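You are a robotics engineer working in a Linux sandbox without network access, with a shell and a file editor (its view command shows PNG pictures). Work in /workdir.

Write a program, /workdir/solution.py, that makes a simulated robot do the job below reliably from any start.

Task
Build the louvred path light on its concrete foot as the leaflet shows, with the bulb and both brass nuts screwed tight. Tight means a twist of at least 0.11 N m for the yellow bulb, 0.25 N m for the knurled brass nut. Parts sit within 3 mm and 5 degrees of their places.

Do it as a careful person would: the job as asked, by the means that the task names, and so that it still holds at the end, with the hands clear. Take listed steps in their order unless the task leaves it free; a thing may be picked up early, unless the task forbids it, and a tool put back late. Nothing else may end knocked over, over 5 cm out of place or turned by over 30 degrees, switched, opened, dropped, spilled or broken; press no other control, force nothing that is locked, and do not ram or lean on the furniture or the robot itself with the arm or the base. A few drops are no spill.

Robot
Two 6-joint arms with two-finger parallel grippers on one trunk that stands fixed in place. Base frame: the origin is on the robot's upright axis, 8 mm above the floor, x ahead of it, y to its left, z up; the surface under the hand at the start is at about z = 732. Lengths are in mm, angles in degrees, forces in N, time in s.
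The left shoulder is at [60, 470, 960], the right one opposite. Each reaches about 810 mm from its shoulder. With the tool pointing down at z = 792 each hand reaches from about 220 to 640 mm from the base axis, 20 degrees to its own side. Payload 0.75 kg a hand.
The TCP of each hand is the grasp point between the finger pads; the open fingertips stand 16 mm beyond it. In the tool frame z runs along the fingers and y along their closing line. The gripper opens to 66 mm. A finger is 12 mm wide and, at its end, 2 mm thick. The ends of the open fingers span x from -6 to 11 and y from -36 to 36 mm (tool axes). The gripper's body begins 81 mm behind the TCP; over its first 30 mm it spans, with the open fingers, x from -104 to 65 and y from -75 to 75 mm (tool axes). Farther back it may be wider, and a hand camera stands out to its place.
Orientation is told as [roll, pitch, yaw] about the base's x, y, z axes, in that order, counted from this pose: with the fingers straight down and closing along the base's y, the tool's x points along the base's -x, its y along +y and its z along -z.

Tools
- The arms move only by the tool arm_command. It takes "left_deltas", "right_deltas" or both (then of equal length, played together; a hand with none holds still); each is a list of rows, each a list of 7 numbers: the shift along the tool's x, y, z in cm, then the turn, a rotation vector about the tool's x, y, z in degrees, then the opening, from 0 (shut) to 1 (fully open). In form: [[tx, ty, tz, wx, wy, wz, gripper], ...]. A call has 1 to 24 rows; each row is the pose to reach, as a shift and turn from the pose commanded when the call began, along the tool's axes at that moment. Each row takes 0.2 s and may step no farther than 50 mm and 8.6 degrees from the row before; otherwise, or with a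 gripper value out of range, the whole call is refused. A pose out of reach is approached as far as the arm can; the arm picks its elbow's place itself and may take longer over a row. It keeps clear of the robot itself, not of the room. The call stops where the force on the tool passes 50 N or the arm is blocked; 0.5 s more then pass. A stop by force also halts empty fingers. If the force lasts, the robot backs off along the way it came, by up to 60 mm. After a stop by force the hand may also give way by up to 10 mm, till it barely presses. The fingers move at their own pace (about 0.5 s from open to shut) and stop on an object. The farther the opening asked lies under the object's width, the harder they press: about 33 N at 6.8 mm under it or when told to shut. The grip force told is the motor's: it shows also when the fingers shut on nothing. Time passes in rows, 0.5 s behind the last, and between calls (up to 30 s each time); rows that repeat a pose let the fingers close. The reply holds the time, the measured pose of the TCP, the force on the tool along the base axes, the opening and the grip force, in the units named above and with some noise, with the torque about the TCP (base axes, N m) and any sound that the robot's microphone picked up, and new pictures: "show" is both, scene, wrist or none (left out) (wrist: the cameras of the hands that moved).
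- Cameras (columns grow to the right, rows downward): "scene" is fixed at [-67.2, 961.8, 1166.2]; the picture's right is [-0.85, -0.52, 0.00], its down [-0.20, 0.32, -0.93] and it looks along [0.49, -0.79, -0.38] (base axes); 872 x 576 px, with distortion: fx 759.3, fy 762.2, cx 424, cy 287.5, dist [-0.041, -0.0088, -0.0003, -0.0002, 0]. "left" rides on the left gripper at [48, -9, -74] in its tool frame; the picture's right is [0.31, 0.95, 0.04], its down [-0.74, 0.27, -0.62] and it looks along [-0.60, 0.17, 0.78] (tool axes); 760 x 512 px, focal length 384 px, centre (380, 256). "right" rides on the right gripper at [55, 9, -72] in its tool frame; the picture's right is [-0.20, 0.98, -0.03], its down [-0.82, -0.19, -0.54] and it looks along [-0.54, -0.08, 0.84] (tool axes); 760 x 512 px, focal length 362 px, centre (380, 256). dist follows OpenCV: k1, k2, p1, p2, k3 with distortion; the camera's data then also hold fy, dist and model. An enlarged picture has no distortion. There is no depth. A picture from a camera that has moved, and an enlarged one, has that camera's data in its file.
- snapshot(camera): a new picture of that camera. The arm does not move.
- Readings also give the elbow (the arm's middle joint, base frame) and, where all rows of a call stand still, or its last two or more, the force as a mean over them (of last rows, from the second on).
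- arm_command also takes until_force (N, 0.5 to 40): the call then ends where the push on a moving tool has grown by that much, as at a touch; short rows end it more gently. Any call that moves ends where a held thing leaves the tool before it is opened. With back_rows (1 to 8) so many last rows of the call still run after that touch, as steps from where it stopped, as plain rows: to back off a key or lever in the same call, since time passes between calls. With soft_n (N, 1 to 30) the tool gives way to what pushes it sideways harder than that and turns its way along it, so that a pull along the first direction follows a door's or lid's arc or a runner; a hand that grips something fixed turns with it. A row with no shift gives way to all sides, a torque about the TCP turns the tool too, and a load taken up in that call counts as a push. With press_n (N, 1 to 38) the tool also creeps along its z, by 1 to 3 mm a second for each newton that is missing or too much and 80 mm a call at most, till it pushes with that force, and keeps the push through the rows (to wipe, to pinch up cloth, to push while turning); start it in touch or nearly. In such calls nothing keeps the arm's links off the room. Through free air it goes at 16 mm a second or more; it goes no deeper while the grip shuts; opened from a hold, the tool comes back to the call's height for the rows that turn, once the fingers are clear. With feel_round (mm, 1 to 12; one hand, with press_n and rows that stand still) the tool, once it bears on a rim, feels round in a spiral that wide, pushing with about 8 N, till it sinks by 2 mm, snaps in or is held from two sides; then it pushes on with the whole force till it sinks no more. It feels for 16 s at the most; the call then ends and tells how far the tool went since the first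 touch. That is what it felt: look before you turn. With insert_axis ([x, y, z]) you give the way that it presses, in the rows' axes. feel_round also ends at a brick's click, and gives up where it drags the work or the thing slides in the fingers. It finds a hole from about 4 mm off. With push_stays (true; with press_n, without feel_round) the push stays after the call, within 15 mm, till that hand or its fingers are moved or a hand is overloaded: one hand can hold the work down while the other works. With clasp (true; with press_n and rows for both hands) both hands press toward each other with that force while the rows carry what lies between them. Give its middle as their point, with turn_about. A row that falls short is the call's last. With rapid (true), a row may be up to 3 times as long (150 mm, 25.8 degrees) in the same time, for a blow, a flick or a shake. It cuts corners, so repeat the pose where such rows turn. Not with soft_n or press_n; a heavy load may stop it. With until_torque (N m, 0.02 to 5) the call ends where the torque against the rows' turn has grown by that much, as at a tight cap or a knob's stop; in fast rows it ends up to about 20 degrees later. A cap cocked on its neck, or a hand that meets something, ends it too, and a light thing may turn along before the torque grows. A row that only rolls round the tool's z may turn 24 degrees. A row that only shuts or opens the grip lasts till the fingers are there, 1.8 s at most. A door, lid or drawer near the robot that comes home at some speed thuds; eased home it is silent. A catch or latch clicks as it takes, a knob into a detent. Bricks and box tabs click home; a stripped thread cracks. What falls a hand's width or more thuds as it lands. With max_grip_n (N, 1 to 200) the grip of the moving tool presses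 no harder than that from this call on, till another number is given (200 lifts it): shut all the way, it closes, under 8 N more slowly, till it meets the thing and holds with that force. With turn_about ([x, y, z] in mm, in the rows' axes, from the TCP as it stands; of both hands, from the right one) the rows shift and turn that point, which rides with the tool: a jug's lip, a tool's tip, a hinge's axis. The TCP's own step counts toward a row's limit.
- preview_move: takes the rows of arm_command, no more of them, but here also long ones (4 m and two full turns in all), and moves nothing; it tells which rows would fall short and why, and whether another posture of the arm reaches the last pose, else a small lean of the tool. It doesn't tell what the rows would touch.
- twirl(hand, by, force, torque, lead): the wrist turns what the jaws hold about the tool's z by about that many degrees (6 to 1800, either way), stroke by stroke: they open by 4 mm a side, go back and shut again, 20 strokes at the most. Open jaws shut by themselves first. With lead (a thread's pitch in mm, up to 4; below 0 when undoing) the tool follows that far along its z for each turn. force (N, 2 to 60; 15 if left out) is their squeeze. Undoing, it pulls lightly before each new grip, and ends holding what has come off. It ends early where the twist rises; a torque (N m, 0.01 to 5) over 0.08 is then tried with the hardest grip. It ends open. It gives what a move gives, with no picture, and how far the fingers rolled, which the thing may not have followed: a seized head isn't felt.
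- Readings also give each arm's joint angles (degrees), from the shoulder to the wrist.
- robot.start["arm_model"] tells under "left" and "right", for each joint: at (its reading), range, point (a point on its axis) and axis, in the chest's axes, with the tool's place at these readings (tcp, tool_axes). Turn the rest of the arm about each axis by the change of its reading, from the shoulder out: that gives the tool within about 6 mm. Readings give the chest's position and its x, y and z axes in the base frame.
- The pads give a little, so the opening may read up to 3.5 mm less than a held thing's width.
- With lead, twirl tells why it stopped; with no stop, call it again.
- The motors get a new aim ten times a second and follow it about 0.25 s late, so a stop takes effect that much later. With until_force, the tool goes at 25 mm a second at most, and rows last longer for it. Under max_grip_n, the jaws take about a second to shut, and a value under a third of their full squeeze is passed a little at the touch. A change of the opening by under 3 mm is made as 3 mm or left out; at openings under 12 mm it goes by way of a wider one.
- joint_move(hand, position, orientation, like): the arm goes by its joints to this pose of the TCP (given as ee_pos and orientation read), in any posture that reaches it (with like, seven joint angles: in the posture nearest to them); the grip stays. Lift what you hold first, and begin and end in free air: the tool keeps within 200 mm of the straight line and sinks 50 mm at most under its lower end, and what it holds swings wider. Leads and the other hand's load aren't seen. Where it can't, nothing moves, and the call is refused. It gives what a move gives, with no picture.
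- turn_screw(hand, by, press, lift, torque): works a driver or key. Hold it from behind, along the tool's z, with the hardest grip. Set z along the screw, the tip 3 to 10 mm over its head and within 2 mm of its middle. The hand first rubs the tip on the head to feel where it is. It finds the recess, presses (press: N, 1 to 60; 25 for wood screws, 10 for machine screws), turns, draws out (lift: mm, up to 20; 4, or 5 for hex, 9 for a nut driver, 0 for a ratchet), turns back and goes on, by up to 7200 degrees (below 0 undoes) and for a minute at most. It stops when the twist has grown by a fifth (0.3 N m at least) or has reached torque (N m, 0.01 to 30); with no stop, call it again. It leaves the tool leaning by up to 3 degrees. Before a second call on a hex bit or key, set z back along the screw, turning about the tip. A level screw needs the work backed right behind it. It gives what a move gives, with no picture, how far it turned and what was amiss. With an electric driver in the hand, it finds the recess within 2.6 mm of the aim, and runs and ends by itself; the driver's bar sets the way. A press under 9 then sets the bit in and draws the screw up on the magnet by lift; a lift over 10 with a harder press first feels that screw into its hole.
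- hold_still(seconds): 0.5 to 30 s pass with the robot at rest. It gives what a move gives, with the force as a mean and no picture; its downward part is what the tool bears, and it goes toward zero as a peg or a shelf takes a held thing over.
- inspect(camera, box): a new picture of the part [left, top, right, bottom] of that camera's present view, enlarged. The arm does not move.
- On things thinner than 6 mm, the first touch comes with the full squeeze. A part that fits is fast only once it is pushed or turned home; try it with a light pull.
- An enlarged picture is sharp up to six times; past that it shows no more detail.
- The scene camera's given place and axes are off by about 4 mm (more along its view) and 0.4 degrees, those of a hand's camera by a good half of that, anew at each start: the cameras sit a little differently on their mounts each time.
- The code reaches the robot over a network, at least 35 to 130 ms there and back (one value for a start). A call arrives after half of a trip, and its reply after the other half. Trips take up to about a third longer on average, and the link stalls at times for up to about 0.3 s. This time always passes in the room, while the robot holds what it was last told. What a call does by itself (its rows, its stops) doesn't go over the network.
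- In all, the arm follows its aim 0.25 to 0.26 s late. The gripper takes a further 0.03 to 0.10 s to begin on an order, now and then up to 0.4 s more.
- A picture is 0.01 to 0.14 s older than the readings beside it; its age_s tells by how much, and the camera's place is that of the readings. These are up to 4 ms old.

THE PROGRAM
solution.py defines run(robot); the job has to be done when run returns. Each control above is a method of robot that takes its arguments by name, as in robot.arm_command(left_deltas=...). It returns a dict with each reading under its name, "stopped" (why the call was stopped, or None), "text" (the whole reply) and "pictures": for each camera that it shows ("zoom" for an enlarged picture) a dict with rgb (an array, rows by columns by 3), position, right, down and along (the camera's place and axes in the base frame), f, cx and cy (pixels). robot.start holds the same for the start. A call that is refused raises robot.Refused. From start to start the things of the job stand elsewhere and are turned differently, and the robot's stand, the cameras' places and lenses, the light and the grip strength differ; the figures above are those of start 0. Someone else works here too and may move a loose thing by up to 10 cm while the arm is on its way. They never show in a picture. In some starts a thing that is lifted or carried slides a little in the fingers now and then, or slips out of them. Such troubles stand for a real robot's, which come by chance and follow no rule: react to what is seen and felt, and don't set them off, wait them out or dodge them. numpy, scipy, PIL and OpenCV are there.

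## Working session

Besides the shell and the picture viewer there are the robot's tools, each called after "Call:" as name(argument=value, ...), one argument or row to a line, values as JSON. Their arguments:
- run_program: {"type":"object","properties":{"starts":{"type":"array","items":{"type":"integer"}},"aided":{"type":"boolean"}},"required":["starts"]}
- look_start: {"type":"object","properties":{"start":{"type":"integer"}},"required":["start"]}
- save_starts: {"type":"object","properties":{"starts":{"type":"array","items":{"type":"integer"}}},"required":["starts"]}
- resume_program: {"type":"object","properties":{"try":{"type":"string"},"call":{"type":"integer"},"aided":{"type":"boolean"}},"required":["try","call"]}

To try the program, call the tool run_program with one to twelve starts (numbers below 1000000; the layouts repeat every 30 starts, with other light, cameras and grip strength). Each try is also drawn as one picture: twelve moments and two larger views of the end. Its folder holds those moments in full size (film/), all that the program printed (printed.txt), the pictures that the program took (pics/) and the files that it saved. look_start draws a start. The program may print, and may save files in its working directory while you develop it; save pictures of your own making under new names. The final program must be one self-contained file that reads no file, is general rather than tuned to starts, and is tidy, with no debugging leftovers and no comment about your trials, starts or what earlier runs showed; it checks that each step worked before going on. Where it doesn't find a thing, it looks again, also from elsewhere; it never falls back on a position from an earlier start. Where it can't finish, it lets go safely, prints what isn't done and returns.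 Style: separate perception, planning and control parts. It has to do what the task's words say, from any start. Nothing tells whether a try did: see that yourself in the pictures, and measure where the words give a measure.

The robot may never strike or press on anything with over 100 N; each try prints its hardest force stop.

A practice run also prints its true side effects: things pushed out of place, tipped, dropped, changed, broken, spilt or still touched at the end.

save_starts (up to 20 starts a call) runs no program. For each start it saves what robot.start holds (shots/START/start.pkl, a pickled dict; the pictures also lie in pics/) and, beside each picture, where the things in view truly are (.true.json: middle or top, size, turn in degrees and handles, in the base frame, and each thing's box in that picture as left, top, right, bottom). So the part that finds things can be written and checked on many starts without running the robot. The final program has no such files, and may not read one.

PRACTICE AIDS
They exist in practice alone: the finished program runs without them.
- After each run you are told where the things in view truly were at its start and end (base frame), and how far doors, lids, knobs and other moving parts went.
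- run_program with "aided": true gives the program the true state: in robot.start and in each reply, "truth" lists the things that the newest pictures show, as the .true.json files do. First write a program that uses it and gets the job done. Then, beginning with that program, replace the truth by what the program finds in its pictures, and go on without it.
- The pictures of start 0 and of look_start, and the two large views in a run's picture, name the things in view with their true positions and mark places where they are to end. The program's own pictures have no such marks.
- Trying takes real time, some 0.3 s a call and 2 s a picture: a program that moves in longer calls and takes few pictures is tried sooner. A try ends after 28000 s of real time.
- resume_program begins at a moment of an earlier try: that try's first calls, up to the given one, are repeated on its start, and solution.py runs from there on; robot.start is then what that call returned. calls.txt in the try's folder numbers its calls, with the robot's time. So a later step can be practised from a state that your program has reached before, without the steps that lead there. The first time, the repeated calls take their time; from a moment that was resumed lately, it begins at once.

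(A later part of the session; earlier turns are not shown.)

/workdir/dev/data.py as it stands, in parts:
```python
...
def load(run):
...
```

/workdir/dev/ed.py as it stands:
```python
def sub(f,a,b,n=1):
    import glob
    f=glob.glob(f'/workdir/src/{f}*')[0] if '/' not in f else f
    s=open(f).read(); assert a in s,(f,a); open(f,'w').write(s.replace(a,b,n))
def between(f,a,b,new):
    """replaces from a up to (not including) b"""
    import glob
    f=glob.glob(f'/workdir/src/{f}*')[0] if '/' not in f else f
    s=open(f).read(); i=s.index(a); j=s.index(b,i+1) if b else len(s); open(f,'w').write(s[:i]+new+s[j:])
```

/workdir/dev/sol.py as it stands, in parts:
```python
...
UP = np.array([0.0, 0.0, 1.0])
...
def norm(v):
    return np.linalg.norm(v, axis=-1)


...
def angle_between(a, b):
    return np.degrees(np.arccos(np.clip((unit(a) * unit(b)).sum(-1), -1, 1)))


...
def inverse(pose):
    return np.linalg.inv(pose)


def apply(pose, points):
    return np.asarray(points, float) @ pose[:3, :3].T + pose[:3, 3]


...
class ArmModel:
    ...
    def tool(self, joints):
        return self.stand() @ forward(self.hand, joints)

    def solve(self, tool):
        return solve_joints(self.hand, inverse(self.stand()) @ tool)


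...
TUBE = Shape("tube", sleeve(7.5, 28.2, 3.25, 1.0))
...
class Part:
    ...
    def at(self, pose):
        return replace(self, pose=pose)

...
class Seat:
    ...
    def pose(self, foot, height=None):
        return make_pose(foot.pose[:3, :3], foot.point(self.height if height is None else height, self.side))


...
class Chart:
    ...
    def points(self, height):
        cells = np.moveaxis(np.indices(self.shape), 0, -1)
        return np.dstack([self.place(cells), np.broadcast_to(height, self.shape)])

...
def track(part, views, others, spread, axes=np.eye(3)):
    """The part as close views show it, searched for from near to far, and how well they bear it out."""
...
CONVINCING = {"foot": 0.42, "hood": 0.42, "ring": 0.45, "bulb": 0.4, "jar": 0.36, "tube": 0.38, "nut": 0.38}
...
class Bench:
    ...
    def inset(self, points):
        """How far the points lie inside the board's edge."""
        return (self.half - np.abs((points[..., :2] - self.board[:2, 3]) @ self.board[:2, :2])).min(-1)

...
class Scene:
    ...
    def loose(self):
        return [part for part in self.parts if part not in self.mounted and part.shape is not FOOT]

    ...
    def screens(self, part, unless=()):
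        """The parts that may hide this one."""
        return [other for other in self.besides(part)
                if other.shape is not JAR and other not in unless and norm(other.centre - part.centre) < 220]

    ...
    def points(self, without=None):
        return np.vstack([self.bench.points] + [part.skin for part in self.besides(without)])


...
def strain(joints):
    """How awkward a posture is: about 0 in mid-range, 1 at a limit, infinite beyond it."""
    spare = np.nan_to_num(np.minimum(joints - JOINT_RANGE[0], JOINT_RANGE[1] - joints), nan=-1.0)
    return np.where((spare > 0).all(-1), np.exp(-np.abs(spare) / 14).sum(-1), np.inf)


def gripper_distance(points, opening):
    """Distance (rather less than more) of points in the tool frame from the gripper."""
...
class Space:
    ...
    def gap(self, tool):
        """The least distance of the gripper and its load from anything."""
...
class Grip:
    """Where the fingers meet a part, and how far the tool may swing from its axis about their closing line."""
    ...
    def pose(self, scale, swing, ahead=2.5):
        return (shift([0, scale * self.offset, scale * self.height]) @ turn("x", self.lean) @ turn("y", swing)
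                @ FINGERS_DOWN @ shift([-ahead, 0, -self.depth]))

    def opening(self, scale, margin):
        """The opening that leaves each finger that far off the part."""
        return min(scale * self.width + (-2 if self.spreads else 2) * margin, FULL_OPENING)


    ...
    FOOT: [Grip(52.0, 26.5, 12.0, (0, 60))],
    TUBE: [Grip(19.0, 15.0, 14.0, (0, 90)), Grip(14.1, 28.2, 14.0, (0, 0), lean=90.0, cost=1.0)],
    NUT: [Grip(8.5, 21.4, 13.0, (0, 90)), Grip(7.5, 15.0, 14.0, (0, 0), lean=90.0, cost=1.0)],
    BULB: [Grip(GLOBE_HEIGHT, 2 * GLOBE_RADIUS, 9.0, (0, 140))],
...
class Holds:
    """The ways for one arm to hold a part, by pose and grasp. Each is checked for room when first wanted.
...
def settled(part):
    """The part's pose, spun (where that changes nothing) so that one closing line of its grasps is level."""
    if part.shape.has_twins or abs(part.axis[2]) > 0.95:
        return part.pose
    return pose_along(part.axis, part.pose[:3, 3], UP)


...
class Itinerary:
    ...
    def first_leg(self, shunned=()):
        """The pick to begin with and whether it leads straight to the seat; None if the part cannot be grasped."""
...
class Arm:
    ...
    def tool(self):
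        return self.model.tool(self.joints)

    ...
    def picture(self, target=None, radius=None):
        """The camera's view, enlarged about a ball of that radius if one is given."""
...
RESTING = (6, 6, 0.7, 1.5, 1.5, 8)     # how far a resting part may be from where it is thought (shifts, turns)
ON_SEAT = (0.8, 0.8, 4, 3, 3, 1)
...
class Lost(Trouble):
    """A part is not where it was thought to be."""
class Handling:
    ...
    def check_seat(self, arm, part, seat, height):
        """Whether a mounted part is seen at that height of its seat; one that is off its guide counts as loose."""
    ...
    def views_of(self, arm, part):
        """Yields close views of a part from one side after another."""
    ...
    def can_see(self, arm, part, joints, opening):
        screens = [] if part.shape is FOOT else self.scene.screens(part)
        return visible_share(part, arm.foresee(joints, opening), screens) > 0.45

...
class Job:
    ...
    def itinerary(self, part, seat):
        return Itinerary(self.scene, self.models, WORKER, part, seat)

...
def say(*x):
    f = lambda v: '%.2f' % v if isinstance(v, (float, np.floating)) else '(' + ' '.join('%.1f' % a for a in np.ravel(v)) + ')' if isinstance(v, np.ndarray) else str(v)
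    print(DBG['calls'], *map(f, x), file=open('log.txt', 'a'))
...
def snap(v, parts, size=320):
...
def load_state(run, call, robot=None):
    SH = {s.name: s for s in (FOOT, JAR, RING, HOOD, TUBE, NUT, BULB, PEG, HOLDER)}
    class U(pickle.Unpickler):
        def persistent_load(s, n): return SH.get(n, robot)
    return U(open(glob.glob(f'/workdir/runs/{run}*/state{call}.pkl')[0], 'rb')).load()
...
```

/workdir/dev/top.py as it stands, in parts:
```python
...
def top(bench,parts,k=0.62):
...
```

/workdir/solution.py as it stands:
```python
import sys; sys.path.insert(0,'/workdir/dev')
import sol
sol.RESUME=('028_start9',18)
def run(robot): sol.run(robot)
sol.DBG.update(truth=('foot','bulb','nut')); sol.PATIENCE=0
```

View /workdir/dev/m.png

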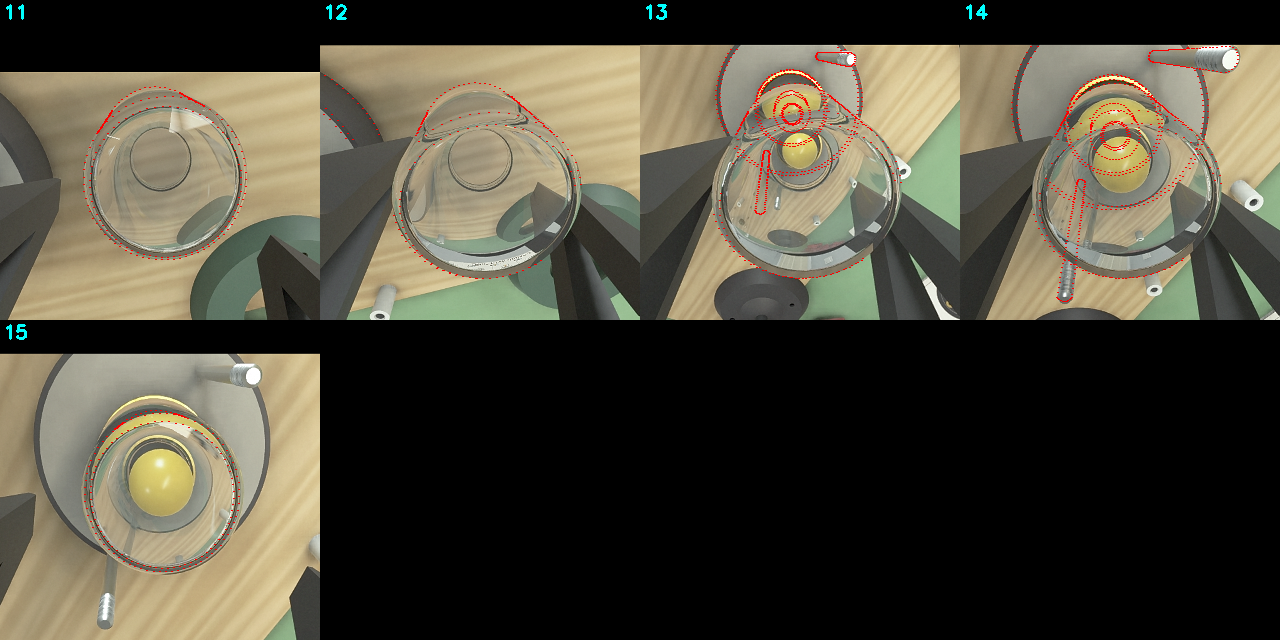

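```bash
cd /workdir && python3 - <<'E'
import sys; sys.path.insert(0,'dev')
from ed import *
between('h_','    def look_at(self','    def look_at_load','''    def looks(self, arm, part):
        """Yields ever more views of a part: from where the hand is, then also from one side, then from two."""
        if self.can_see(arm, part, arm.joints, arm.width):
            yield [arm.picture(part.centre, part.size + 12)]
        yield from itertools.islice(itertools.accumulate([view] for view in self.views_of(arm, part)), 2)

    def look_at(self, arm, part):
        """Brings a resting part's pose up to date; returns the motion from the old pose to the new."""
        for views in itertools.islice(self.looks(arm, part), 2):
            seen, backing = track(part, views, self.scene.screens(part), RESTING)
            say('  look', part.shape.name, seen.centre - part.centre, angle_between(seen.axis, part.axis), backing, snap(views[0], [seen]))  #D
            if backing > CONVINCING[part.shape.name]:
                motion, part.pose = seen.pose @ inverse(part.pose), seen.pose
                return motion
        raise Lost(f"the {part.shape.name} is not where it was")

''')
between('h_','    def check_seat(','    def views_of','''    def check_seat(self, arm, part, seat, height):
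        """Whether a mounted part is seen at that height of its seat; one that is off its guide counts as loose."""
        wanted, on_guide = part.at(seat.pose(self.scene.foot, height)), False
        for views in self.looks(arm, wanted):
            seen, backing = track(wanted, views, self.scene.screens(part), ON_SEAT)
            offset, tilt = seen.centre - wanted.centre, angle_between(seen.axis, wanted.axis)
            say('  seat', part.shape.name, offset, tilt, backing, snap(views[-1], [seen]))  #D
            if backing > CONVINCING[part.shape.name] and norm(offset[:2]) < 4.5:
                part.pose, on_guide = seen.pose, True
                if norm(offset) < 2.8 and tilt < 4.5:
                    return True
        if not on_guide:
            del self.scene.mounted[part]
            raise Lost(f"the {part.shape.name} is not on its seat")
        return False

''')
E
dev/use; cat dev/top.py | head -30; cat > dev/t1.py <<'E'
import sys; sys.path.insert(0,'dev')
from sol import *
from top import top
job=load_state('028_start5',474); S=job.scene
p=[p for p in S.loose() if p.shape is TUBE][0]; print(p.centre,p.axis,S.bench.inset(p.centre),apply(inverse(S.bench.leaflet),p.centre),S.bench.leaflet[:3,2]*10,S.bench.top)
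I=job.itinerary(p,job.to_do[0]); H=Holds(I.spaces['left'],p,I.grasps,[settled(p)])
T=settled(p)@H.local; sp=I.spaces['left']
out=[]
for g in range(T.shape[0]):
    for k in range(T.shape[1]):
        t=T[g,k]; tilt=angle_between(t[:3,2],-UP)
        if tilt<85:
            q=sp.model.solve(t); s2=replace(sp,opening=I.grasps[g][0].opening(p.scale,3.2))
            if np.isfinite(strain(q)): out.append((round(s2.gap(t),1),round(tilt),I.grasps[g][0].width,q.round(),(t[:3,1]).round(1)))
out.sort(key=lambda o:-o[0]); print(len(out)); [print(*o) for o in out[:8]]
top(S.bench,S.parts)
E
python3 dev/t1.py
```

```text
from data import *
def top(bench,parts,k=0.62):
    im=np.full((int(640*k),int(1100*k),3),255,np.uint8)
    px=lambda p:np.rint(np.stack([(700-p[...,1])*k,(800-p[...,0])*k],-1)).astype(np.int32)
    for u in px(bench.points[::2]):
        if 0<=u[0]<im.shape[1] and 0<=u[1]<im.shape[0]: im[u[1],u[0]]=(150,120,80)
    C=dict(foot=(120,120,120),jar=(0,180,220),ring=(0,140,0),hood=(0,0,0),tube=(200,0,200),nut=(200,120,0),bulb=(220,200,0))
    for p in parts:
        cv2.polylines(im,[cv2.convexHull(px(p.skin))],True,C[p.shape.name],2)
        if p.shape.has_twins:
            for s in (-1,1): cv2.circle(im,tuple(map(int,px(p.point(16,s)))),2,C[p.shape.name],-1)
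    for h in HANDS:
        for r in (500,575): cv2.circle(im,tuple(map(int,px(SHOULDER[h]))),int(r*k),(255,150,150),1)
    return im
if __name__=='__main__':
    ims=[]
    for run in RUNS:
        M,b,P=light(run); im=top(b,P,.45); cv2.putText(im,run[4:],(5,20),0,.6,(0,0,0),2); ims.append(im)
    save('m.png',grid(ims,3))
[656.32 191.58 746.88] [ 0.99  0.12 -0.04] -16.819225263402757 [-66.37 -14.96 130.88] [-8.13 -3.    4.99] 750.8337609924189
33
0.2 23 15.0 [24. 62. 48.  4. 47. 32.] [-0.1  1.  -0.3]
0.1 27 15.0 [ 30.  63.  47. -22.  49.  49.] [-0.1  1.  -0. ]
-0.2 27 15.0 [  31.   62.   49.  -22.   48. -130.] [ 0.1 -1.  -0. ]
-0.5 23 15.0 [  25.   61.   50.    4.   46. -148.] [ 0.1 -1.   0.3]
-1.4 31 15.0 [18. 66. 44. 29. 54. 14.] [-0.1  0.9 -0.5]
-1.6 31 15.0 [  18.   64.   47.   29.   52. -166.] [ 0.1 -0.9  0.5]
-1.8 37 15.0 [ 32.  59.  60. -39.  38.  66.] [-0.1  1.  -0. ]
-2.2 31 15.0 [26. 57. 62. -8. 31. 43.] [-0.1  1.  -0.3]
```

```bash
cd /workdir && cat >> dev/t1.py <<'E'
for g in range(T.shape[0]):
    for k in range(T.shape[1]):
        t=T[g,k]; q=sp.model.solve(t); o=I.grasps[g][0].opening(p.scale,3.2)
        if np.isfinite(strain(q)) and replace(sp,opening=o).gap(t)>-2:
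            P=sp.points[norm(sp.points-t[:3,3])<200]; d=np.array([gripper_distance(apply(inverse(t),x[None]),o) for x in P]); print(d.min().round(1),P[d.argmin()],apply(inverse(t),P[d.argmin()]),t[:3,3],t[:3,2])
E
python3 dev/t1.py | tail -7
```

```text
-1.6 [635.7  214.22 750.83] [ -7.45 -20.06  -3.22] [646.14 197.06 758.87] [ 0.19 -0.47 -0.86]
-0.5 [636.67 208.11 750.83] [ -6.6  -17.34   2.25] [644.35 193.32 759.29] [ 0.33 -0.2  -0.92]
-0.2 [642.   174.48 750.83] [-5.75 15.23  5.51] [642.69 189.91 758.38] [ 0.46  0.06 -0.89]
-1.8 [642.   174.48 750.83] [  9.15 -15.23   4.21] [644.81 190.17 759.74] [ 0.6   0.07 -0.79]
0.1 [642.   174.48 750.83] [ 10.75 -15.23   5.51] [647.09 190.45 760.68] [ 0.46  0.06 -0.89]
0.2 [636.67 208.11 750.83] [11.6  17.34  2.25] [649.03 194.34 760.73] [ 0.33 -0.2  -0.92]
-0.2 [635.7  214.22 750.83] [12.45 20.06 -3.22] [651.   198.09 759.4 ] [ 0.19 -0.47 -0.86]
```

```bash
cd /workdir && cat dev/tplan.py; cat dev/data.py | head -50; ls shots; python3 -c "
import json,glob
f=glob.glob('shots/5/pics/*scene*.true.json')[0]; d=json.load(open(f))
for x in d: print({k:v for k,v in x.items() if k!='box'})" | cut -c1-170
```

```text
from data import *
for run in sys.argv[1:] or RUNS:
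    M,bench,parts=light(run); S=Scene(bench,parts); w='left'; o=[]; t0=time.time()
    tilt=lambda T:round(float(angle_between(T[:3,2],-UP)))
    def carry(p,seat):
        s=p.shape.name[0].upper()+':'
        for k in range(4 if seat else 1):
            I=Itinerary(S,M,w,p,seat); cost,pick,direct=I.first_leg()
            if pick is None: s+='NONE'; break
            g=[(pick.grip,inverse(p.pose)@pick.tool)]
            if direct: _,_,m=I.straight(None,I.at_seat(g)); d=S.foot.local(m.pose[:3,3])[2]-seat.height; s+=f"{tilt(pick.tool)}{'s'*pick.grip.spreads}>{tilt(m.tool)}"+f"({cost:.1f})"*int(cost>2)+(f'drop{d:.0f}' if d>1 and p.shape is TUBE else ''); break
            _,_,m=I.by_rest(pick.hand,None,g); s+=f'{pick.hand[0]}{tilt(pick.tool)}>{tilt(m.tool)}{"_"*int(m.pose[2,2]<.5)},'; p.pose=m.pose
        o.append(s)
    S.station,bl=plan_station(S,w); d=norm((S.station-S.foot.pose)[:3,3])
    for p in bl: carry(p,None)
    if d>1: h=plan_slide(S,M[w],S.station); o.append(f'slide{d:.0f}@{h and tilt(h.tool)}'); S.foot.pose=S.station
    for seat in leaflet_seats():
        c=sorted([p for p in S.loose() if p.shape is seat.shape],key=lambda p:norm(p.centre-SHOULDER[w])); p=c[0]; carry(p,seat)
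        if p.shape in (BULB,NUT):
            p.pose=seat.pose(S.foot,seat.entry-3); k=plan_stroke(Space(M[w],bench,S.points(p),GRIPS[p.shape][0].opening(p.scale,3)),p,seat.pose(S.foot)); o[-1]+=f'[{5*len(k)-5}]'
        p.pose=seat.pose(S.foot); S.mounted[p]=seat
    print(run[4:],int(norm((S.foot.centre-SHOULDER[w])[:2])),'%.0fs'%(time.time()-t0),*o,flush=True)
import pickle, json, glob, time, os, sys
import sol
from sol import *
np.set_printoptions(precision=2,suppress=True,linewidth=170)
def load(run):
    st,log=pickle.load(open(f'/workdir/runs/{run}/log.pkl','rb'))
    models={}
    for h in HANDS:
        B=np.mean([inverse(forward(h,read_joints(e['r'],h)))@told_camera(e['pic']) for e in log if e['h']==h],0); B[:3,:3]=nearest_rotation(B[:3,:3])
        models[h]=ArmModel(h,B)
    views=[View(e['pic'],models[e['h']],e['r'][e['h']+'_width']) for e in log]
    T={}
    for r in [st]+[e['r'] for e in log]:
        for t in r.get('truth',[]):
            if 'size' in t: T[(t['name'],tuple(t['centre']))]=t
    return models,views,list(T.values()),st
def loadcal(run):
    models,views,T,st=load(run)
    E,P=pickle.load(open(f'/workdir/runs/{run}/cal.pkl','rb'))
    for h in HANDS: models[h].errors=E[h]
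    for v in views: v.refresh(); v.mask_fingers()
    return models,views,T,P
def save(name,im): cv2.imwrite('/workdir/dev/'+name,np.clip(im,0,255).astype(np.uint8)[...,::-1] if im.ndim==3 else np.clip(im,0,255).astype(np.uint8))
def grid(ims,cols,sc=1):
    ims=[cv2.resize(i,None,fx=sc,fy=sc,interpolation=cv2.INTER_AREA) for i in ims]
    while len(ims)%cols: ims.append(ims[0]*0)
    return np.vstack([np.hstack(ims[i:i+cols]) for i in range(0,len(ims),cols)])

def draw(v,parts,others=(),crop=None,size=380,gamma=0.75,dots=True):
    """crop round the first part, contour in red"""
    p=crop or parts[0]; c=v.project(p.centre); l=apply(inverse(v.pose),p.centre); r=1.1*v.focal*p.size*norm(l)/l[2]**2; k=size/2/r
    A=np.array([[k,0,size/2-k*c[0]],[0,k,size/2-k*c[1]]]); im=cv2.warpAffine((255*(v.rgb/255.)**gamma).astype(np.uint8),A,(size,size),flags=cv2.INTER_CUBIC)
    for q in parts if dots else ():
        for u in v.project(visible_contour(q,v,[o for o in others if o is not q])[0])*k+A[:,2]:
            u=u.round().astype(int)
            if 0<=u[0]<size and 0<=u[1]<size: im[u[1],u[0]]=(255,0,0); im[u[1],u[0]-1]=(255,0,0)
    return im
def orbit():
    V=pickle.load(open('/workdir/runs/009_start0/views.pkl','rb')); out=[]
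    for v,f in zip(V,sorted(glob.glob('/workdir/runs/009_start0/pics/*zoom.json'))):
        j=json.load(open(f)); j['rgb']=v[3].rgb; out.append((v[0],View(j,v[3].model,66)))
    return out
def loadparts(run):
    S={s.name:s for s in (FOOT,JAR,RING,HOOD,TUBE,NUT,BULB)}
    return [Part(S[n],p,s) for n,p,s in pickle.load(open(f'/workdir/runs/{run}/parts.pkl','rb'))]
RUNS=['008_start0']+[f'007_start{s}' for s in (2,3,4,6,7,12,13,15,19)]
def light(run):
    E,P=pickle.load(open(f'/workdir/runs/{run}/cal.pkl','rb')); bench,br=pickle.load(open(f'/workdir/runs/{run}/bench.pkl','rb'))
    M={h:ArmModel(h,br[h]) for h in HANDS}
    for h in HANDS: M[h].errors=E[h]
0
1
10
11
12
13
14
15
16
17
18
19
2
3
4
5
6
7
8
9Traceback (most recent call last):
  File "<string>", line 4, in <module>
    for x in d: print({k:v for k,v in x.items() if k!='box'})
                                      ^^^^^^^
AttributeError: 'str' object has no attribute 'items'
```

```bash
cd /workdir && python3 - <<'E'
import sys; sys.path.insert(0,'dev')
from ed import *
sub('f_','Grip(19.0, 15.0, 14.0, (0, 90))','Grip(19.0, 15.0, 14.0, (0, 130))')
sub('f_','Grip(8.5, 21.4, 13.0, (0, 90))','Grip(8.5, 21.4, 13.0, (0, 110))')
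E
dev/use; echo "sol.PATIENCE=4" >> solution.py; cat > dev/t1.py <<'E'
import sys,time; sys.path.insert(0,'dev')
from sol import *
job=load_state('028_start5',474); S=job.scene
p=[p for p in S.loose() if p.shape is TUBE][0]; t=time.time()
c,pick,d=job.itinerary(p,job.to_do[0]).first_leg(); print(c,d,pick.tool[:3,2],time.time()-t)
E
python3 dev/t1.py
```

```text
2.863912055585888 True [ 0.6  0.1 -0.8] 0.27741169929504395
```

Call:
run_program(
  starts=[9,5,2,3,4,7],
)

```text
start 9: the program ran to its end; ended at 755 s after 493 calls; force stops 0; side effects: none; picture: runs/039_start9/film.png
truly, at the start (base frame, mm): concrete lamp foot middle [417.0, 245.0, 814.0], turned -71.0 degrees; tinted lamp jar middle [410.0, 367.0, 788.0], turned 104.0 degrees; white spacer tube middle [367.0, 60.0, 758.0], turned 3.0 degrees; white spacer tube middle [277.0, 55.0, 747.0], turned 90.0 degrees; green louvre ring middle [263.0, 440.0, 753.0], turned 88.0 degrees; white spacer tube middle [443.0, -121.0, 747.0], turned 136.0 degrees; white spacer tube middle [547.0, 153.0, 758.0], turned -43.0 degrees; green louvre ring middle [527.0, 444.0, 753.0], turned 170.0 degrees; white spacer tube middle [544.0, 272.0, 758.0], turned 78.0 degrees; white spacer tube middle [369.0, -136.0, 740.0], turned 1.0 degrees; black lamp hood middle [560.0, 9.0, 767.0], turned -126.0 degrees; yellow bulb middle [288.0, 247.0, 761.0], turned 113.0 degrees; knurled brass nut middle [261.0, 166.0, 740.0], turned -164.0 degrees; knurled brass nut middle [399.0, -24.0, 752.0], turned 135.0 degrees; path light board middle [417.0, 233.0, 745.0], turned -82.0 degrees
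truly, at the end (base frame, mm): concrete lamp foot middle [415.0, 245.0, 814.0], turned -74.0 degrees; tinted lamp jar middle [415.0, 247.0, 826.0], turned 84.0 degrees; white spacer tube middle [402.0, 287.0, 827.0], turned -19.0 degrees; green louvre ring middle [400.0, 238.0, 860.0], turned 133.0 degrees; white spacer tube middle [443.0, -121.0, 747.0], turned 136.0 degrees; green louvre ring middle [415.0, 245.0, 805.0], turned 106.0 degrees; white spacer tube middle [369.0, -136.0, 740.0], turned 1.0 degrees; black lamp hood middle [560.0, 9.0, 767.0], turned -126.0 degrees; knurled brass nut middle [261.0, 166.0, 740.0], turned -164.0 degrees; knurled brass nut middle [399.0, -24.0, 752.0], turned 135.0 degrees; path light board middle [416.0, 233.0, 745.0], turned -82.0 degrees; black lamp holder middle [457.0, 764.0, 761.0], turned -101.0 degrees; amber bulb middle [536.0, 749.0, 764.0], turned -101.0 degrees
Stopped because the foot is not where it was. Not done: ring, tube, tube, hood, nut, nut.

start 5: the program ran to its end; ended at 1303 s after 961 calls; force stops 0; side effects: none; picture: runs/039_start5/film.png
truly, at the start (base frame, mm): concrete lamp foot middle [489.0, 163.0, 822.0], turned -77.0 degrees; tinted lamp jar middle [576.0, 294.0, 796.0], turned 45.0 degrees; white spacer tube middle [374.0, -125.0, 754.0], turned 52.0 degrees; white spacer tube middle [657.0, 192.0, 746.0], turned 97.0 degrees; green louvre ring middle [336.0, 432.0, 760.0], turned 135.0 degrees; white spacer tube middle [553.0, -110.0, 765.0], turned 108.0 degrees; white spacer tube middle [378.0, -15.0, 765.0], turned 35.0 degrees; green louvre ring middle [577.0, 495.0, 757.0], turned -129.0 degrees; white spacer tube middle [473.0, 311.0,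 765.0], turned -8.0 degrees; white spacer tube middle [464.0, 28.0, 765.0], turned 112.0 degrees; black lamp hood middle [571.0, 2.0, 774.0], turned 171.0 degrees; yellow bulb middle [341.0, 282.0, 768.0], turned 4.0 degrees; knurled brass nut middle [640.0, -84.0, 759.0], turned 22.0 degrees; knurled brass nut middle [483.0, -135.0, 759.0], turned 109.0 degrees; path light board middle [492.0, 174.0, 751.0], turned -81.0 degrees
truly, at the end (base frame, mm): concrete lamp foot middle [390.0, 175.0, 822.0], turned -84.0 degrees; tinted lamp jar middle [390.0, 175.0, 835.0], turned 24.0 degrees; white spacer tube middle [395.0, 130.0, 836.0], turned -17.0 degrees; green louvre ring middle [390.0, 174.0, 813.0], turned 96.0 degrees; white spacer tube middle [395.0, 131.0, 868.0], turned 119.0 degrees; green louvre ring middle [389.0, 175.0, 845.0], turned 96.0 degrees; white spacer tube middle [394.0, 131.0, 804.0], turned 177.0 degrees; black lamp hood middle [390.0, 176.0, 892.0], turned 96.0 degrees; knurled brass nut middle [394.0, 131.0, 894.0], turned 13.0 degrees; knurled brass nut middle [385.0, 220.0, 894.0], turned -129.0 degrees; black lamp holder middle [520.0, 668.0, 768.0], turned -68.0 degrees; black lamp holder middle [493.0, 733.0, 768.0], turned -68.0 degrees; amber bulb middle [596.0, 699.0, 771.0], turned -68.0 degrees; four-hole block middle [542.0, 715.0, 749.0], turned -68.0 degrees; amber bulb middle [569.0, 764.0, 771.0], turned -68.0 degrees; path light board middle [491.0, 174.0, 751.0], turned -81.0 degrees
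The path light is built; the bulb and both nuts are tight.

start 2: the program ran to its end; ended at 1317 s after 929 calls; force stops 0; side effects: pl nut0 on the floor; picture: runs/039_start2/film.png
truly, at the start (base frame, mm): concrete lamp foot middle [502.0, 60.0, 820.0], turned -102.0 degrees; tinted lamp jar middle [640.0, 126.0, 794.0], turned -70.0 degrees; white spacer tube middle [402.0, -204.0, 765.0], turned -14.0 degrees; white spacer tube middle [351.0, -116.0, 765.0], turned -111.0 degrees; green louvre ring middle [435.0, 358.0, 759.0], turned 67.0 degrees; white spacer tube middle [626.0, 26.0, 765.0], turned 39.0 degrees; white spacer tube middle [427.0, -51.0, 765.0], turned 12.0 degrees; green louvre ring middle [645.0, 325.0, 759.0], turned -160.0 degrees; white spacer tube middle [366.0, -46.0, 765.0], turned 7.0 degrees; white spacer tube middle [522.0, -291.0, 746.0], turned 173.0 degrees; black lamp hood middle [595.0, -155.0, 773.0], turned -151.0 degrees; yellow bulb middle [486.0, 189.0, 768.0], turned 12.0 degrees; knurled brass nut middle [347.0, 59.0, 747.0], turned 18.0 degrees; knurled brass nut middle [429.0, -184.0, 758.0], turned 158.0 degrees; path light board middle [509.0, 75.0, 751.0], turned -96.0 degrees
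truly, at the end (base frame, mm): concrete lamp foot middle [496.0, 222.0, 820.0], turned -117.0 degrees; tinted lamp jar middle [497.0, 222.0, 832.0], turned -121.0 degrees; white spacer tube middle [477.0, 183.0, 865.0], turned -77.0 degrees; green louvre ring middle [497.0, 222.0, 811.0], turned 62.0 degrees; white spacer tube middle [477.0, 184.0, 803.0], turned 105.0 degrees; green louvre ring middle [497.0, 223.0, 842.0], turned -118.0 degrees; white spacer tube middle [477.0, 184.0, 834.0], turned 101.0 degrees; black lamp hood middle [497.0, 222.0, 888.0], turned -118.0 degrees; knurled brass nut middle [476.0, 183.0, 890.0], turned -104.0 degrees; black lamp holder middle [711.0, 593.0, 768.0], turned -64.0 degrees
Stopped because no nut is to be seen. Not done: nut.

start 3: the program ran to its end; ended at 832 s after 579 calls; force stops 0; side effects: none; picture: runs/039_start3/film.png
truly, at the start (base frame, mm): concrete lamp foot middle [473.0, 41.0, 823.0], turned -109.0 degrees; tinted lamp jar middle [388.0, 185.0, 798.0], turned -16.0 degrees; white spacer tube middle [435.0, -324.0, 758.0], turned -7.0 degrees; white spacer tube middle [593.0, 36.0, 769.0], turned 124.0 degrees; green louvre ring middle [404.0, 366.0, 759.0], turned -51.0 degrees; white spacer tube middle [255.0, -257.0, 751.0], turned -97.0 degrees; white spacer tube middle [359.0, 106.0, 769.0], turned -44.0 degrees; green louvre ring middle [666.0, 307.0, 759.0], turned 80.0 degrees; white spacer tube middle [327.0, 163.0, 758.0], turned -154.0 degrees; white spacer tube middle [343.0, -33.0, 769.0], turned -83.0 degrees; black lamp hood middle [492.0, -191.0, 777.0], turned 133.0 degrees; yellow bulb middle [345.0, 13.0, 772.0], turned 77.0 degrees; knurled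 brass nut middle [284.0, -102.0, 751.0], turned 155.0 degrees; knurled brass nut middle [373.0, -234.0, 762.0], turned -112.0 degrees; path light board middle [469.0, 19.0, 755.0], turned -100.0 degrees
truly, at the end (base frame, mm): concrete lamp foot middle [496.0, 236.0, 823.0], turned -117.0 degrees; tinted lamp jar middle [496.0, 236.0, 835.0], turned -48.0 degrees; white spacer tube middle [435.0, -324.0, 758.0], turned -7.0 degrees; white spacer tube middle [477.0, 198.0, 836.0], turned -164.0 degrees; green louvre ring middle [496.0, 235.0, 814.0], turned -117.0 degrees; white spacer tube middle [255.0, -257.0, 751.0], turned -97.0 degrees; green louvre ring middle [756.0, 338.0, 752.0], turned 77.0 degrees; white spacer tube middle [477.0, 198.0, 806.0], turned 129.0 degrees; white spacer tube middle [516.0, 274.0, 836.0], turned -74.0 degrees; black lamp hood middle [492.0, -191.0, 777.0], turned 133.0 degrees; knurled brass nut middle [284.0, -102.0, 751.0], turned 155.0 degrees; knurled brass nut middle [373.0, -234.0, 762.0], turned -112.0 degrees; black lamp holder middle [673.0, 536.0, 772.0], turned -63.0 degrees; black lamp holder middle [703.0, 477.0, 772.0], turned -63.0 degrees; four-hole block middle [721.0, 523.0, 753.0], turned -63.0 degrees
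Stopped because the ring cannot be grasped. Not done: ring, tube, tube, hood, nut, nut.

start 4: the program ran to its end; ended at 344 s after 164 calls; force stops 0; side effects: none; picture: runs/039_start4/film.png
truly, at the start (base frame, mm): concrete lamp foot middle [415.0, 195.0, 816.0], turned -91.0 degrees; tinted lamp jar middle [246.0, 323.0, 789.0], turned -116.0 degrees; white spacer tube middle [309.0, -115.0, 747.0], turned -136.0 degrees; white spacer tube middle [235.0, 199.0, 747.0], turned -164.0 degrees; green louvre ring middle [242.0, 489.0, 753.0], turned -148.0 degrees; white spacer tube middle [439.0, -159.0, 747.0], turned -52.0 degrees; white spacer tube middle [306.0, 18.0, 759.0], turned 7.0 degrees; green louvre ring middle [492.0, 487.0, 753.0], turned -50.0 degrees; white spacer tube middle [370.0, -133.0, 759.0], turned -71.0 degrees; white spacer tube middle [267.0, 30.0, 740.0], turned -68.0 degrees; black lamp hood middle [510.0, 74.0, 768.0], turned 123.0 degrees; yellow bulb middle [622.0, 391.0, 748.0], turned -122.0 degrees; knurled brass nut middle [508.0, -95.0, 752.0], turned 87.0 degrees; knurled brass nut middle [419.0, -99.0, 752.0], turned -51.0 degrees; path light board middle [402.0, 200.0, 745.0], turned -77.0 degrees; path light leaflet middle [774.0, 320.0, 865.0], turned -72.0 degrees
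truly, at the end (base frame, mm): concrete lamp foot middle [415.0, 195.0, 816.0], turned -91.0 degrees; tinted lamp jar middle [246.0, 323.0, 789.0], turned -116.0 degrees; white spacer tube middle [309.0, -115.0, 747.0], turned -136.0 degrees; white spacer tube middle [235.0, 199.0, 747.0], turned -164.0 degrees; green louvre ring middle [242.0, 489.0, 753.0], turned -148.0 degrees; white spacer tube middle [439.0, -159.0, 747.0], turned -52.0 degrees; white spacer tube middle [306.0, 18.0, 759.0], turned 7.0 degrees; green louvre ring middle [492.0, 487.0, 753.0], turned -50.0 degrees; white spacer tube middle [370.0, -133.0, 759.0], turned -71.0 degrees; white spacer tube middle [267.0, 30.0, 740.0], turned -68.0 degrees; black lamp hood middle [510.0, 74.0, 768.0], turned 123.0 degrees; yellow bulb middle [404.0, 192.0, 823.0], turned -73.0 degrees; knurled brass nut middle [508.0, -95.0, 752.0], turned 87.0 degrees; knurled brass nut middle [419.0, -99.0, 752.0], turned -51.0 degrees; black lamp holder middle [379.0, 758.0, 762.0], turned -65.0 degrees; path light board middle [402.0, 200.0, 745.0], turned -77.0 degrees
Stopped because no bulb is to be seen. Not done: bulb, jar, tube, tube, ring, tube, tube, ring, tube, tube, hood, nut, nut.

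start 7: the program ran to its end; ended at 1254 s after 959 calls; force stops 0; side effects: none; picture: runs/039_start7/film.png
truly, at the start (base frame, mm): concrete lamp foot middle [541.0, 142.0, 815.0], turned -85.0 degrees; tinted lamp jar middle [399.0, 71.0, 789.0], turned -133.0 degrees; white spacer tube middle [462.0, -56.0, 758.0], turned -174.0 degrees; white spacer tube middle [390.0, 258.0, 758.0], turned -56.0 degrees; green louvre ring middle [359.0, 410.0, 752.0], turned -47.0 degrees; white spacer tube middle [349.0, 177.0, 739.0], turned -74.0 degrees; white spacer tube middle [633.0, 122.0, 758.0], turned -29.0 degrees; green louvre ring middle [571.0, 437.0, 752.0], turned -133.0 degrees; white spacer tube middle [470.0, -125.0, 758.0], turned 1.0 degrees; white spacer tube middle [414.0, -91.0, 758.0], turned 147.0 degrees; black lamp hood middle [643.0, -101.0, 767.0], turned 52.0 degrees; yellow bulb middle [390.0, 137.0, 758.0], turned 13.0 degrees; knurled brass nut middle [385.0, -43.0, 744.0], turned -50.0 degrees; knurled brass nut middle [530.0, -117.0, 751.0], turned 34.0 degrees; path light board middle [522.0, 149.0, 744.0], turned -81.0 degrees
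truly, at the end (base frame, mm): concrete lamp foot middle [485.0, 299.0, 815.0], turned -87.0 degrees; tinted lamp jar middle [485.0, 299.0, 828.0], turned 171.0 degrees; white spacer tube middle [483.0, 344.0, 830.0], turned 164.0 degrees; white spacer tube middle [487.0, 255.0, 797.0], turned -81.0 degrees; green louvre ring middle [485.0, 298.0, 838.0], turned 92.0 degrees; white spacer tube middle [487.0, 254.0, 830.0], turned 55.0 degrees; green louvre ring middle [485.0, 299.0, 806.0], turned -88.0 degrees; black lamp hood middle [486.0, 298.0, 885.0], turned 92.0 degrees; knurled brass nut middle [483.0, 344.0, 887.0], turned 47.0 degrees; black lamp holder middle [609.0, 722.0, 761.0], turned -117.0 degrees
The path light is built; the bulb and both nuts are tight.
```

```bash
cd /workdir && dev/sm
```

```text
== 039_start2 b18 j254 t285 t319 r352 t378 t409 r440 t466 t539 h594 n647 n832 
243 tight .09 .05 .11 .54 (-0.5 .4 -0.4) 11.40 
485 !! stopped in row 1 (right hand): the held thing left the tool
485 TROUBLE stopped in row 1 (right hand): the held thing left the tool
485 TROUBLE the tube slipped out
659 !! heard: thud
659 !! stopped in row 5 (left hand): the held thing left the tool
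659 TROUBLE stopped in row 5 (left hand): the held thing left the tool
659 TROUBLE the nut slipped out
821 tight .27 .30 .31 .32 .36 .40 .36 (-0.2 .3 -2.1) 12.40 
832 TROUBLE no nut is to be seen
== 039_start3 b18 j291 t324 t357 r390 t416 t447 r478 
63 TROUBLE the bulb has moved
110 TROUBLE the bulb did not go onto its seat
140 TROUBLE the bulb slid in the fingers
253 tight? -0.00 (-0.5 .2 -0.1) 12.30 
265 tight? .06 (-0.5 .6 -0.1) 12.90 
280 tight .08 .07 .49 (-0.8 -0.4 1.0) 9.00 
482 TROUBLE the ring is not where it was
506 TROUBLE the ring cannot be grasped
== 039_start4 b18 
45 TROUBLE the bulb did not go onto its seat
91 TROUBLE the bulb is not on its seat
115 TROUBLE no bulb is to be seen
== 039_start5 b18 j216 t247 t280 r313 t338 t369 r403 t429 t458 h513 n540 n693 
205 tight .06 .06 .30 (-0.1 .4 -1.2) 8.70 
682 tight .29 .43 (-0.7 1.2 -1.9) 13.30 
740 TROUBLE the nut did not go onto its seat
796 TROUBLE the foot is not where it was
949 tight .19 .22 .28 .30 .29 .34 .33 .38 .43 (-0.7 .5 -0.6) 12.80 
== 039_start7 b18 j205 t281 t314 r347 t372 t403 r434 t497 t526 h555 n608 n766 
194 tight .14 .15 .48 (-0.2 1.4 -1.9) 10.90 
233 TROUBLE the jar did not go onto its seat
446 !! stopped in row 4 (left hand): the held thing left the tool
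446 TROUBLE stopped in row 4 (left hand): the held thing left the tool
446 TROUBLE the ring slipped out
730 tight? .13 .15 .14 .18 .18 .21 .19 .22 .23 .20 .24 .25 (-1.9 .5 -4.5) 11.50 
755 tight? .24 .24 .29 .33 .34 .30 .35 .37 .31 .34 .26 .31 .28 (-1.8 -1.1 1.4) 11.60 
904 tight? .00 .10 -0.01 .06 (-3.8 4.5 -4.9) 11.20 
928 tight? .14 .20 .17 .21 .23 .24 .24 .23 .22 .18 .26 .22 (-2.0 -1.0 .1) 7.10 
947 tight? .23 .31 .33 .35 .38 .32 .32 .38 .34 .31 (-1.2 -0.8 1.4) 8.40 
== 039_start9 b18 j192 t223 t256 r290 t317 t348 r407 
166 tight? .06 .07 .10 .15 .09 .16 .14 (0.7 .6 -1.3) 7.60 
181 tight .15 .18 .19 .49 (-0.2 .7 .3) 12.80 
352 TROUBLE the tube is not where it was
419 !! stopped in row 17 (left hand): the held thing left the tool
419 TROUBLE stopped in row 17 (left hand): the held thing left the tool
419 TROUBLE the ring slipped out
444 TROUBLE the foot is not where it was
```

```bash
cd /workdir && cat > dev/lr <<'E'
#!/bin/bash
# log lines of a try between two calls
/workdir/dev/lg /workdir/runs/${1/_/_start} | awk -v a=$2 -v b=$3 '$1>=a && $1<=b' | sed 's/; the comm.*//; s/ F\[.*//' | grep -v "${4:-   at }" | cut -c1-160
E
chmod +x dev/lr; dev/lr 039_2 466 510 xx| grep -v still; dev/lr 039_2 647 660 xx;  echo; dev/lr 039_7 434 472 xx| grep -v still; echo; dev/lr 039_9 407 445 xx | grep -v still; sed -n '655,659p' runs/039_start2/calls.txt; sed -n '474,485p' runs/039_start2/calls.txt | tr '\n' ' '; sed -n '442,446p' runs/039_start7/calls.txt; sed -n '415,419p' runs/039_start9/calls.txt
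```

```text
466 seat ring (-0.0 0.9 0.2) 0.09 0.67 #51
466 MARK tube t 519.50
466 take tube (399.0 -204.1 764.8) 2.82 right False
469 look tube (-0.6 -0.5 0.1) 0.13 0.72 #52
474 closed in (0.6 7.1 6.0)
475 grasped w 13.9 33.3
478 load tube (4.8 1.2 -1.2) (-0.3 0.0 0.2) 0.36 #53
480 load tube (4.8 0.1 -0.4) (0.3 0.8 -0.2) 0.33 #54
485 !! stopped in row 1 (right hand): the held thing left the tool
485 TROUBLE stopped in row 1 (right hand): the held thing left the tool
485 TROUBLE the tube slipped out
505 foot (-0.0 -0.6 -0.0) (-0.0 0.1 0.1) 0.63 0.60 0.63 #55 #56
505 found tube [519. -290. 746.]-0.0:0.73 [395. 29. 757.]-0.0:0.66
505 station (0.0 0.0 0.0) []
510 foot (-0.4 -0.0 -0.1) (-0.1 0.1 0.1) 0.64 0.53 0.61 #57 #58
510 take tube (394.8 28.6 757.4) 2.35 left True
647 seat hood (-0.4 -0.2 0.2) 0.16 0.67 #81
647 MARK nut t 767.90
647 take nut (343.1 59.0 746.6) 0.50 left True
649 look nut (0.3 0.3 0.1) 0.27 0.66 #82
654 closed in (0.2 1.3 0.0)
655 grasped w 20.5 33.4
658 load nut (1.1 0.1 -1.7) (-0.0 -1.4 0.0) 0.71 #83
659 !! heard: thud
659 !! stopped in row 5 (left hand): the held thing left the tool
659 TROUBLE stopped in row 5 (left hand): the held thing left the tool
659 TROUBLE the nut slipped out

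434 seat tube (-0.0 0.1 0.1) 0.19 0.87 #54
434 MARK ring t 520.00
434 take ring (363.0 407.2 752.5) 0.48 left True
436 look ring (-0.3 0.0 0.4) 0.19 0.85 #55
441 closed in (0.0 -0.6 0.2)
442 grasped w 40.5 32.8
445 load ring (-0.1 0.5 -0.5) (-0.2 -0.1 -0.1) 0.83 #56
446 !! stopped in row 4 (left hand): the held thing left the tool
446 TROUBLE stopped in row 4 (left hand): the held thing left the tool
446 TROUBLE the ring slipped out
466 foot (0.5 -0.3 0.1) (-0.1 0.0 -0.4) 0.56 0.46 0.60 #57 #58
466 found ring [371. 432. 751.]1.0:0.72 [642. -106. 752.]1.0:0.34
466 station (0.0 0.0 0.0) []
471 foot (-0.1 0.2 0.1) (0.1 -0.1 -0.0) 0.57 0.40 0.56 #59 #60
471 take ring (370.9 431.7 751.0) 0.54 left True

407 seat tube (-0.9 -0.2 0.4) 0.22 0.87 #46
407 MARK ring t 534.90
407 take ring (267.3 438.0 752.3) 1.22 left True
409 look ring (0.8 -0.5 0.4) 0.08 0.89 #47
414 closed in (-0.4 0.0 -0.5)
415 grasped w 38.7 32.7
418 load ring (-0.6 0.0 -1.2) (-0.3 -0.2 -0.2) 0.79 #48
419 !! stopped in row 17 (left hand): the held thing left the tool
419 TROUBLE stopped in row 17 (left hand): the held thing left the tool
419 TROUBLE the ring slipped out
439 foot (0.1 -0.2 -0.3) (-0.3 -0.0 0.2) 0.30 0.27 0.23 #49 #50
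439 found ring [492. 688. 752.]1.0:0.28 [559. 2. 743.]1.0:0.19
439 station (0.0 0.0 0.0) []
444 foot (0.1 0.1 -0.0) (0.3 0.0 -0.1) 0.30 0.22 0.26 #51 #52
444 TROUBLE the foot is not where it was
655 776.7 s arm_command
656 777.5 s arm_command
657 778.6 s arm_command
658 778.7 s inspect
659 780.8 s arm_command
474 529.9 s arm_command 475 530.9 s arm_command 476 531.6 s arm_command 477 532.8 s arm_command 478 532.8 s inspect 479 536.6 s arm_command 480 536.7 s inspect 481 537.5 s arm_command 482 538.3 s arm_command 483 539.0 s arm_command 484 539.8 s arm_command 485 540.6 s arm_command 442 530.4 s arm_command
443 531.1 s arm_command
444 532.6 s arm_command
445 532.6 s inspect
446 534.6 s arm_command
415 545.2 s arm_command
416 546.2 s arm_command
417 547.4 s arm_command
418 547.5 s inspect
419 552.1 s arm_command
```

```bash
cd /workdir && dev/lr 039_4 18 92 xx; dev/sn 039_4 3-17
```

```text
18 found hood [506. 72. 768.]1.0:0.57 [416. 195. 782.]1.0:0.34
18 found ring [493. 486. 753.]1.0:0.63 [243. 491. 753.]1.0:0.60 [506. 73. 753.]1.0:0.35
18 found foot [413. 195. 816.]1.0:0.64 [489. 487. 806.]1.0:0.13
18 found bulb [622. 384. 747.]0.3:0.70 [622. 389. 749.]0.2:0.67
18 found jar [246. 324. 790.]1.0:0.55 [247. 73. 758.]-0.0:0.21
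18 found nut [503. -98. 752.]1.0:0.76 [413. -100. 752.]1.0:0.69 [273. 284. 750.]1.0:0.34
18 found tube [433. -160. 747.]-1.0:0.83 [364. -134. 759.]-1.0:0.76 [303. -115. 748.]1.0:0.76 [302. 18. 759.]-1.0:0.73 [232. 201. 748.]1.0:0.71 [263. 31. 740.]-
18 MARK bulb t 38.60
18 station (0.0 0.0 0.0) []
23 foot (-0.2 -0.3 -0.0) (-0.1 0.1 0.1) 0.77 0.80 0.74 #1 #2
23 take bulb (621.6 384.3 747.4) 1.19 left True
25 look bulb (-0.9 0.3 0.5) 0.59 0.86 #3
30 closed in (0.3 0.0 0.8)
31 grasped w 33.8 32.3
34 load bulb (0.6 -0.0 1.2) (-0.0 -0.6 -0.0) 0.79 #4
36 load bulb (0.2 -0.1 -0.6) (-0.1 0.1 -0.5) 0.68 #5
36 lamp 0.52 (0.0 1.0 0.0) 0.64 393
37 at 71.00 (0.3 -0.8 0.9) 3.10
38 at 66.00 (0.7 -0.9 0.0) 3.20
39 load bulb (0.0 0.0 0.0) (0.0 -0.1 0.1) 0.78 #6
40 at 62.00 (1.3 -1.0 1.2) 2.70
41 at 59.00 (-1.2 0.4 -1.3) 5.30
42 at 56.00 (-2.6 2.4 -4.0) 7.50
43 at 51.00 (-3.8 3.4 -8.9) 13.80
43 reached 59.58 52.00
45 TROUBLE the bulb did not go onto its seat
47 load bulb (-0.3 0.0 0.3) (0.0 -0.0 0.2) 0.76 #7
52 closed in (-0.3 0.4 0.5)
58 look bulb (-2.4 -8.7 0.2) 1.62 0.64 #8
58 station (0.0 0.0 0.0) []
62 foot (-0.0 0.1 -0.3) (-0.0 -0.0 0.1) 0.75 0.78 0.72 #9 #10
62 take bulb (372.5 354.4 762.0) 1.45 left True
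64 look bulb (-0.2 -0.6 0.2) 0.74 0.46 #11
69 closed in (0.8 -1.1 -0.6)
70 grasped w 33.0 33.0
73 load bulb (0.6 0.0 0.0) (0.0 -0.2 -0.1) 0.29 #12
75 load bulb (0.3 -0.2 0.3) (0.4 -3.5 -1.8) 0.44 #13
75 lamp 0.57 (0.0 0.0 0.0) 0.57 200
76 at 71.00 (-1.5 -0.9 1.4) -4.70
77 at 66.00 (0.5 0.6 -0.1) 2.80
78 load bulb (-0.5 -0.1 0.4) (0.1 -4.8 -0.3) 0.55 #14
79 at 62.00 (1.2 -0.3 1.2) -5.20
80 at 59.00 (-0.9 -0.2 -0.2) 2.50
81 at 56.00 (-2.4 0.5 -1.2) 3.60
82 at 51.00 (-1.2 1.2 -4.9) 9.90
82 reached 55.74 52.00
87 seat bulb (2.5 -2.1 0.9) 0.96 0.22 #15
89 seat bulb (2.3 -0.0 -0.3) 0.61 0.14 #16
91 seat bulb (-0.1 -0.1 -0.6) 1.02 0.13 #17
91 TROUBLE the bulb is not on its seat
```

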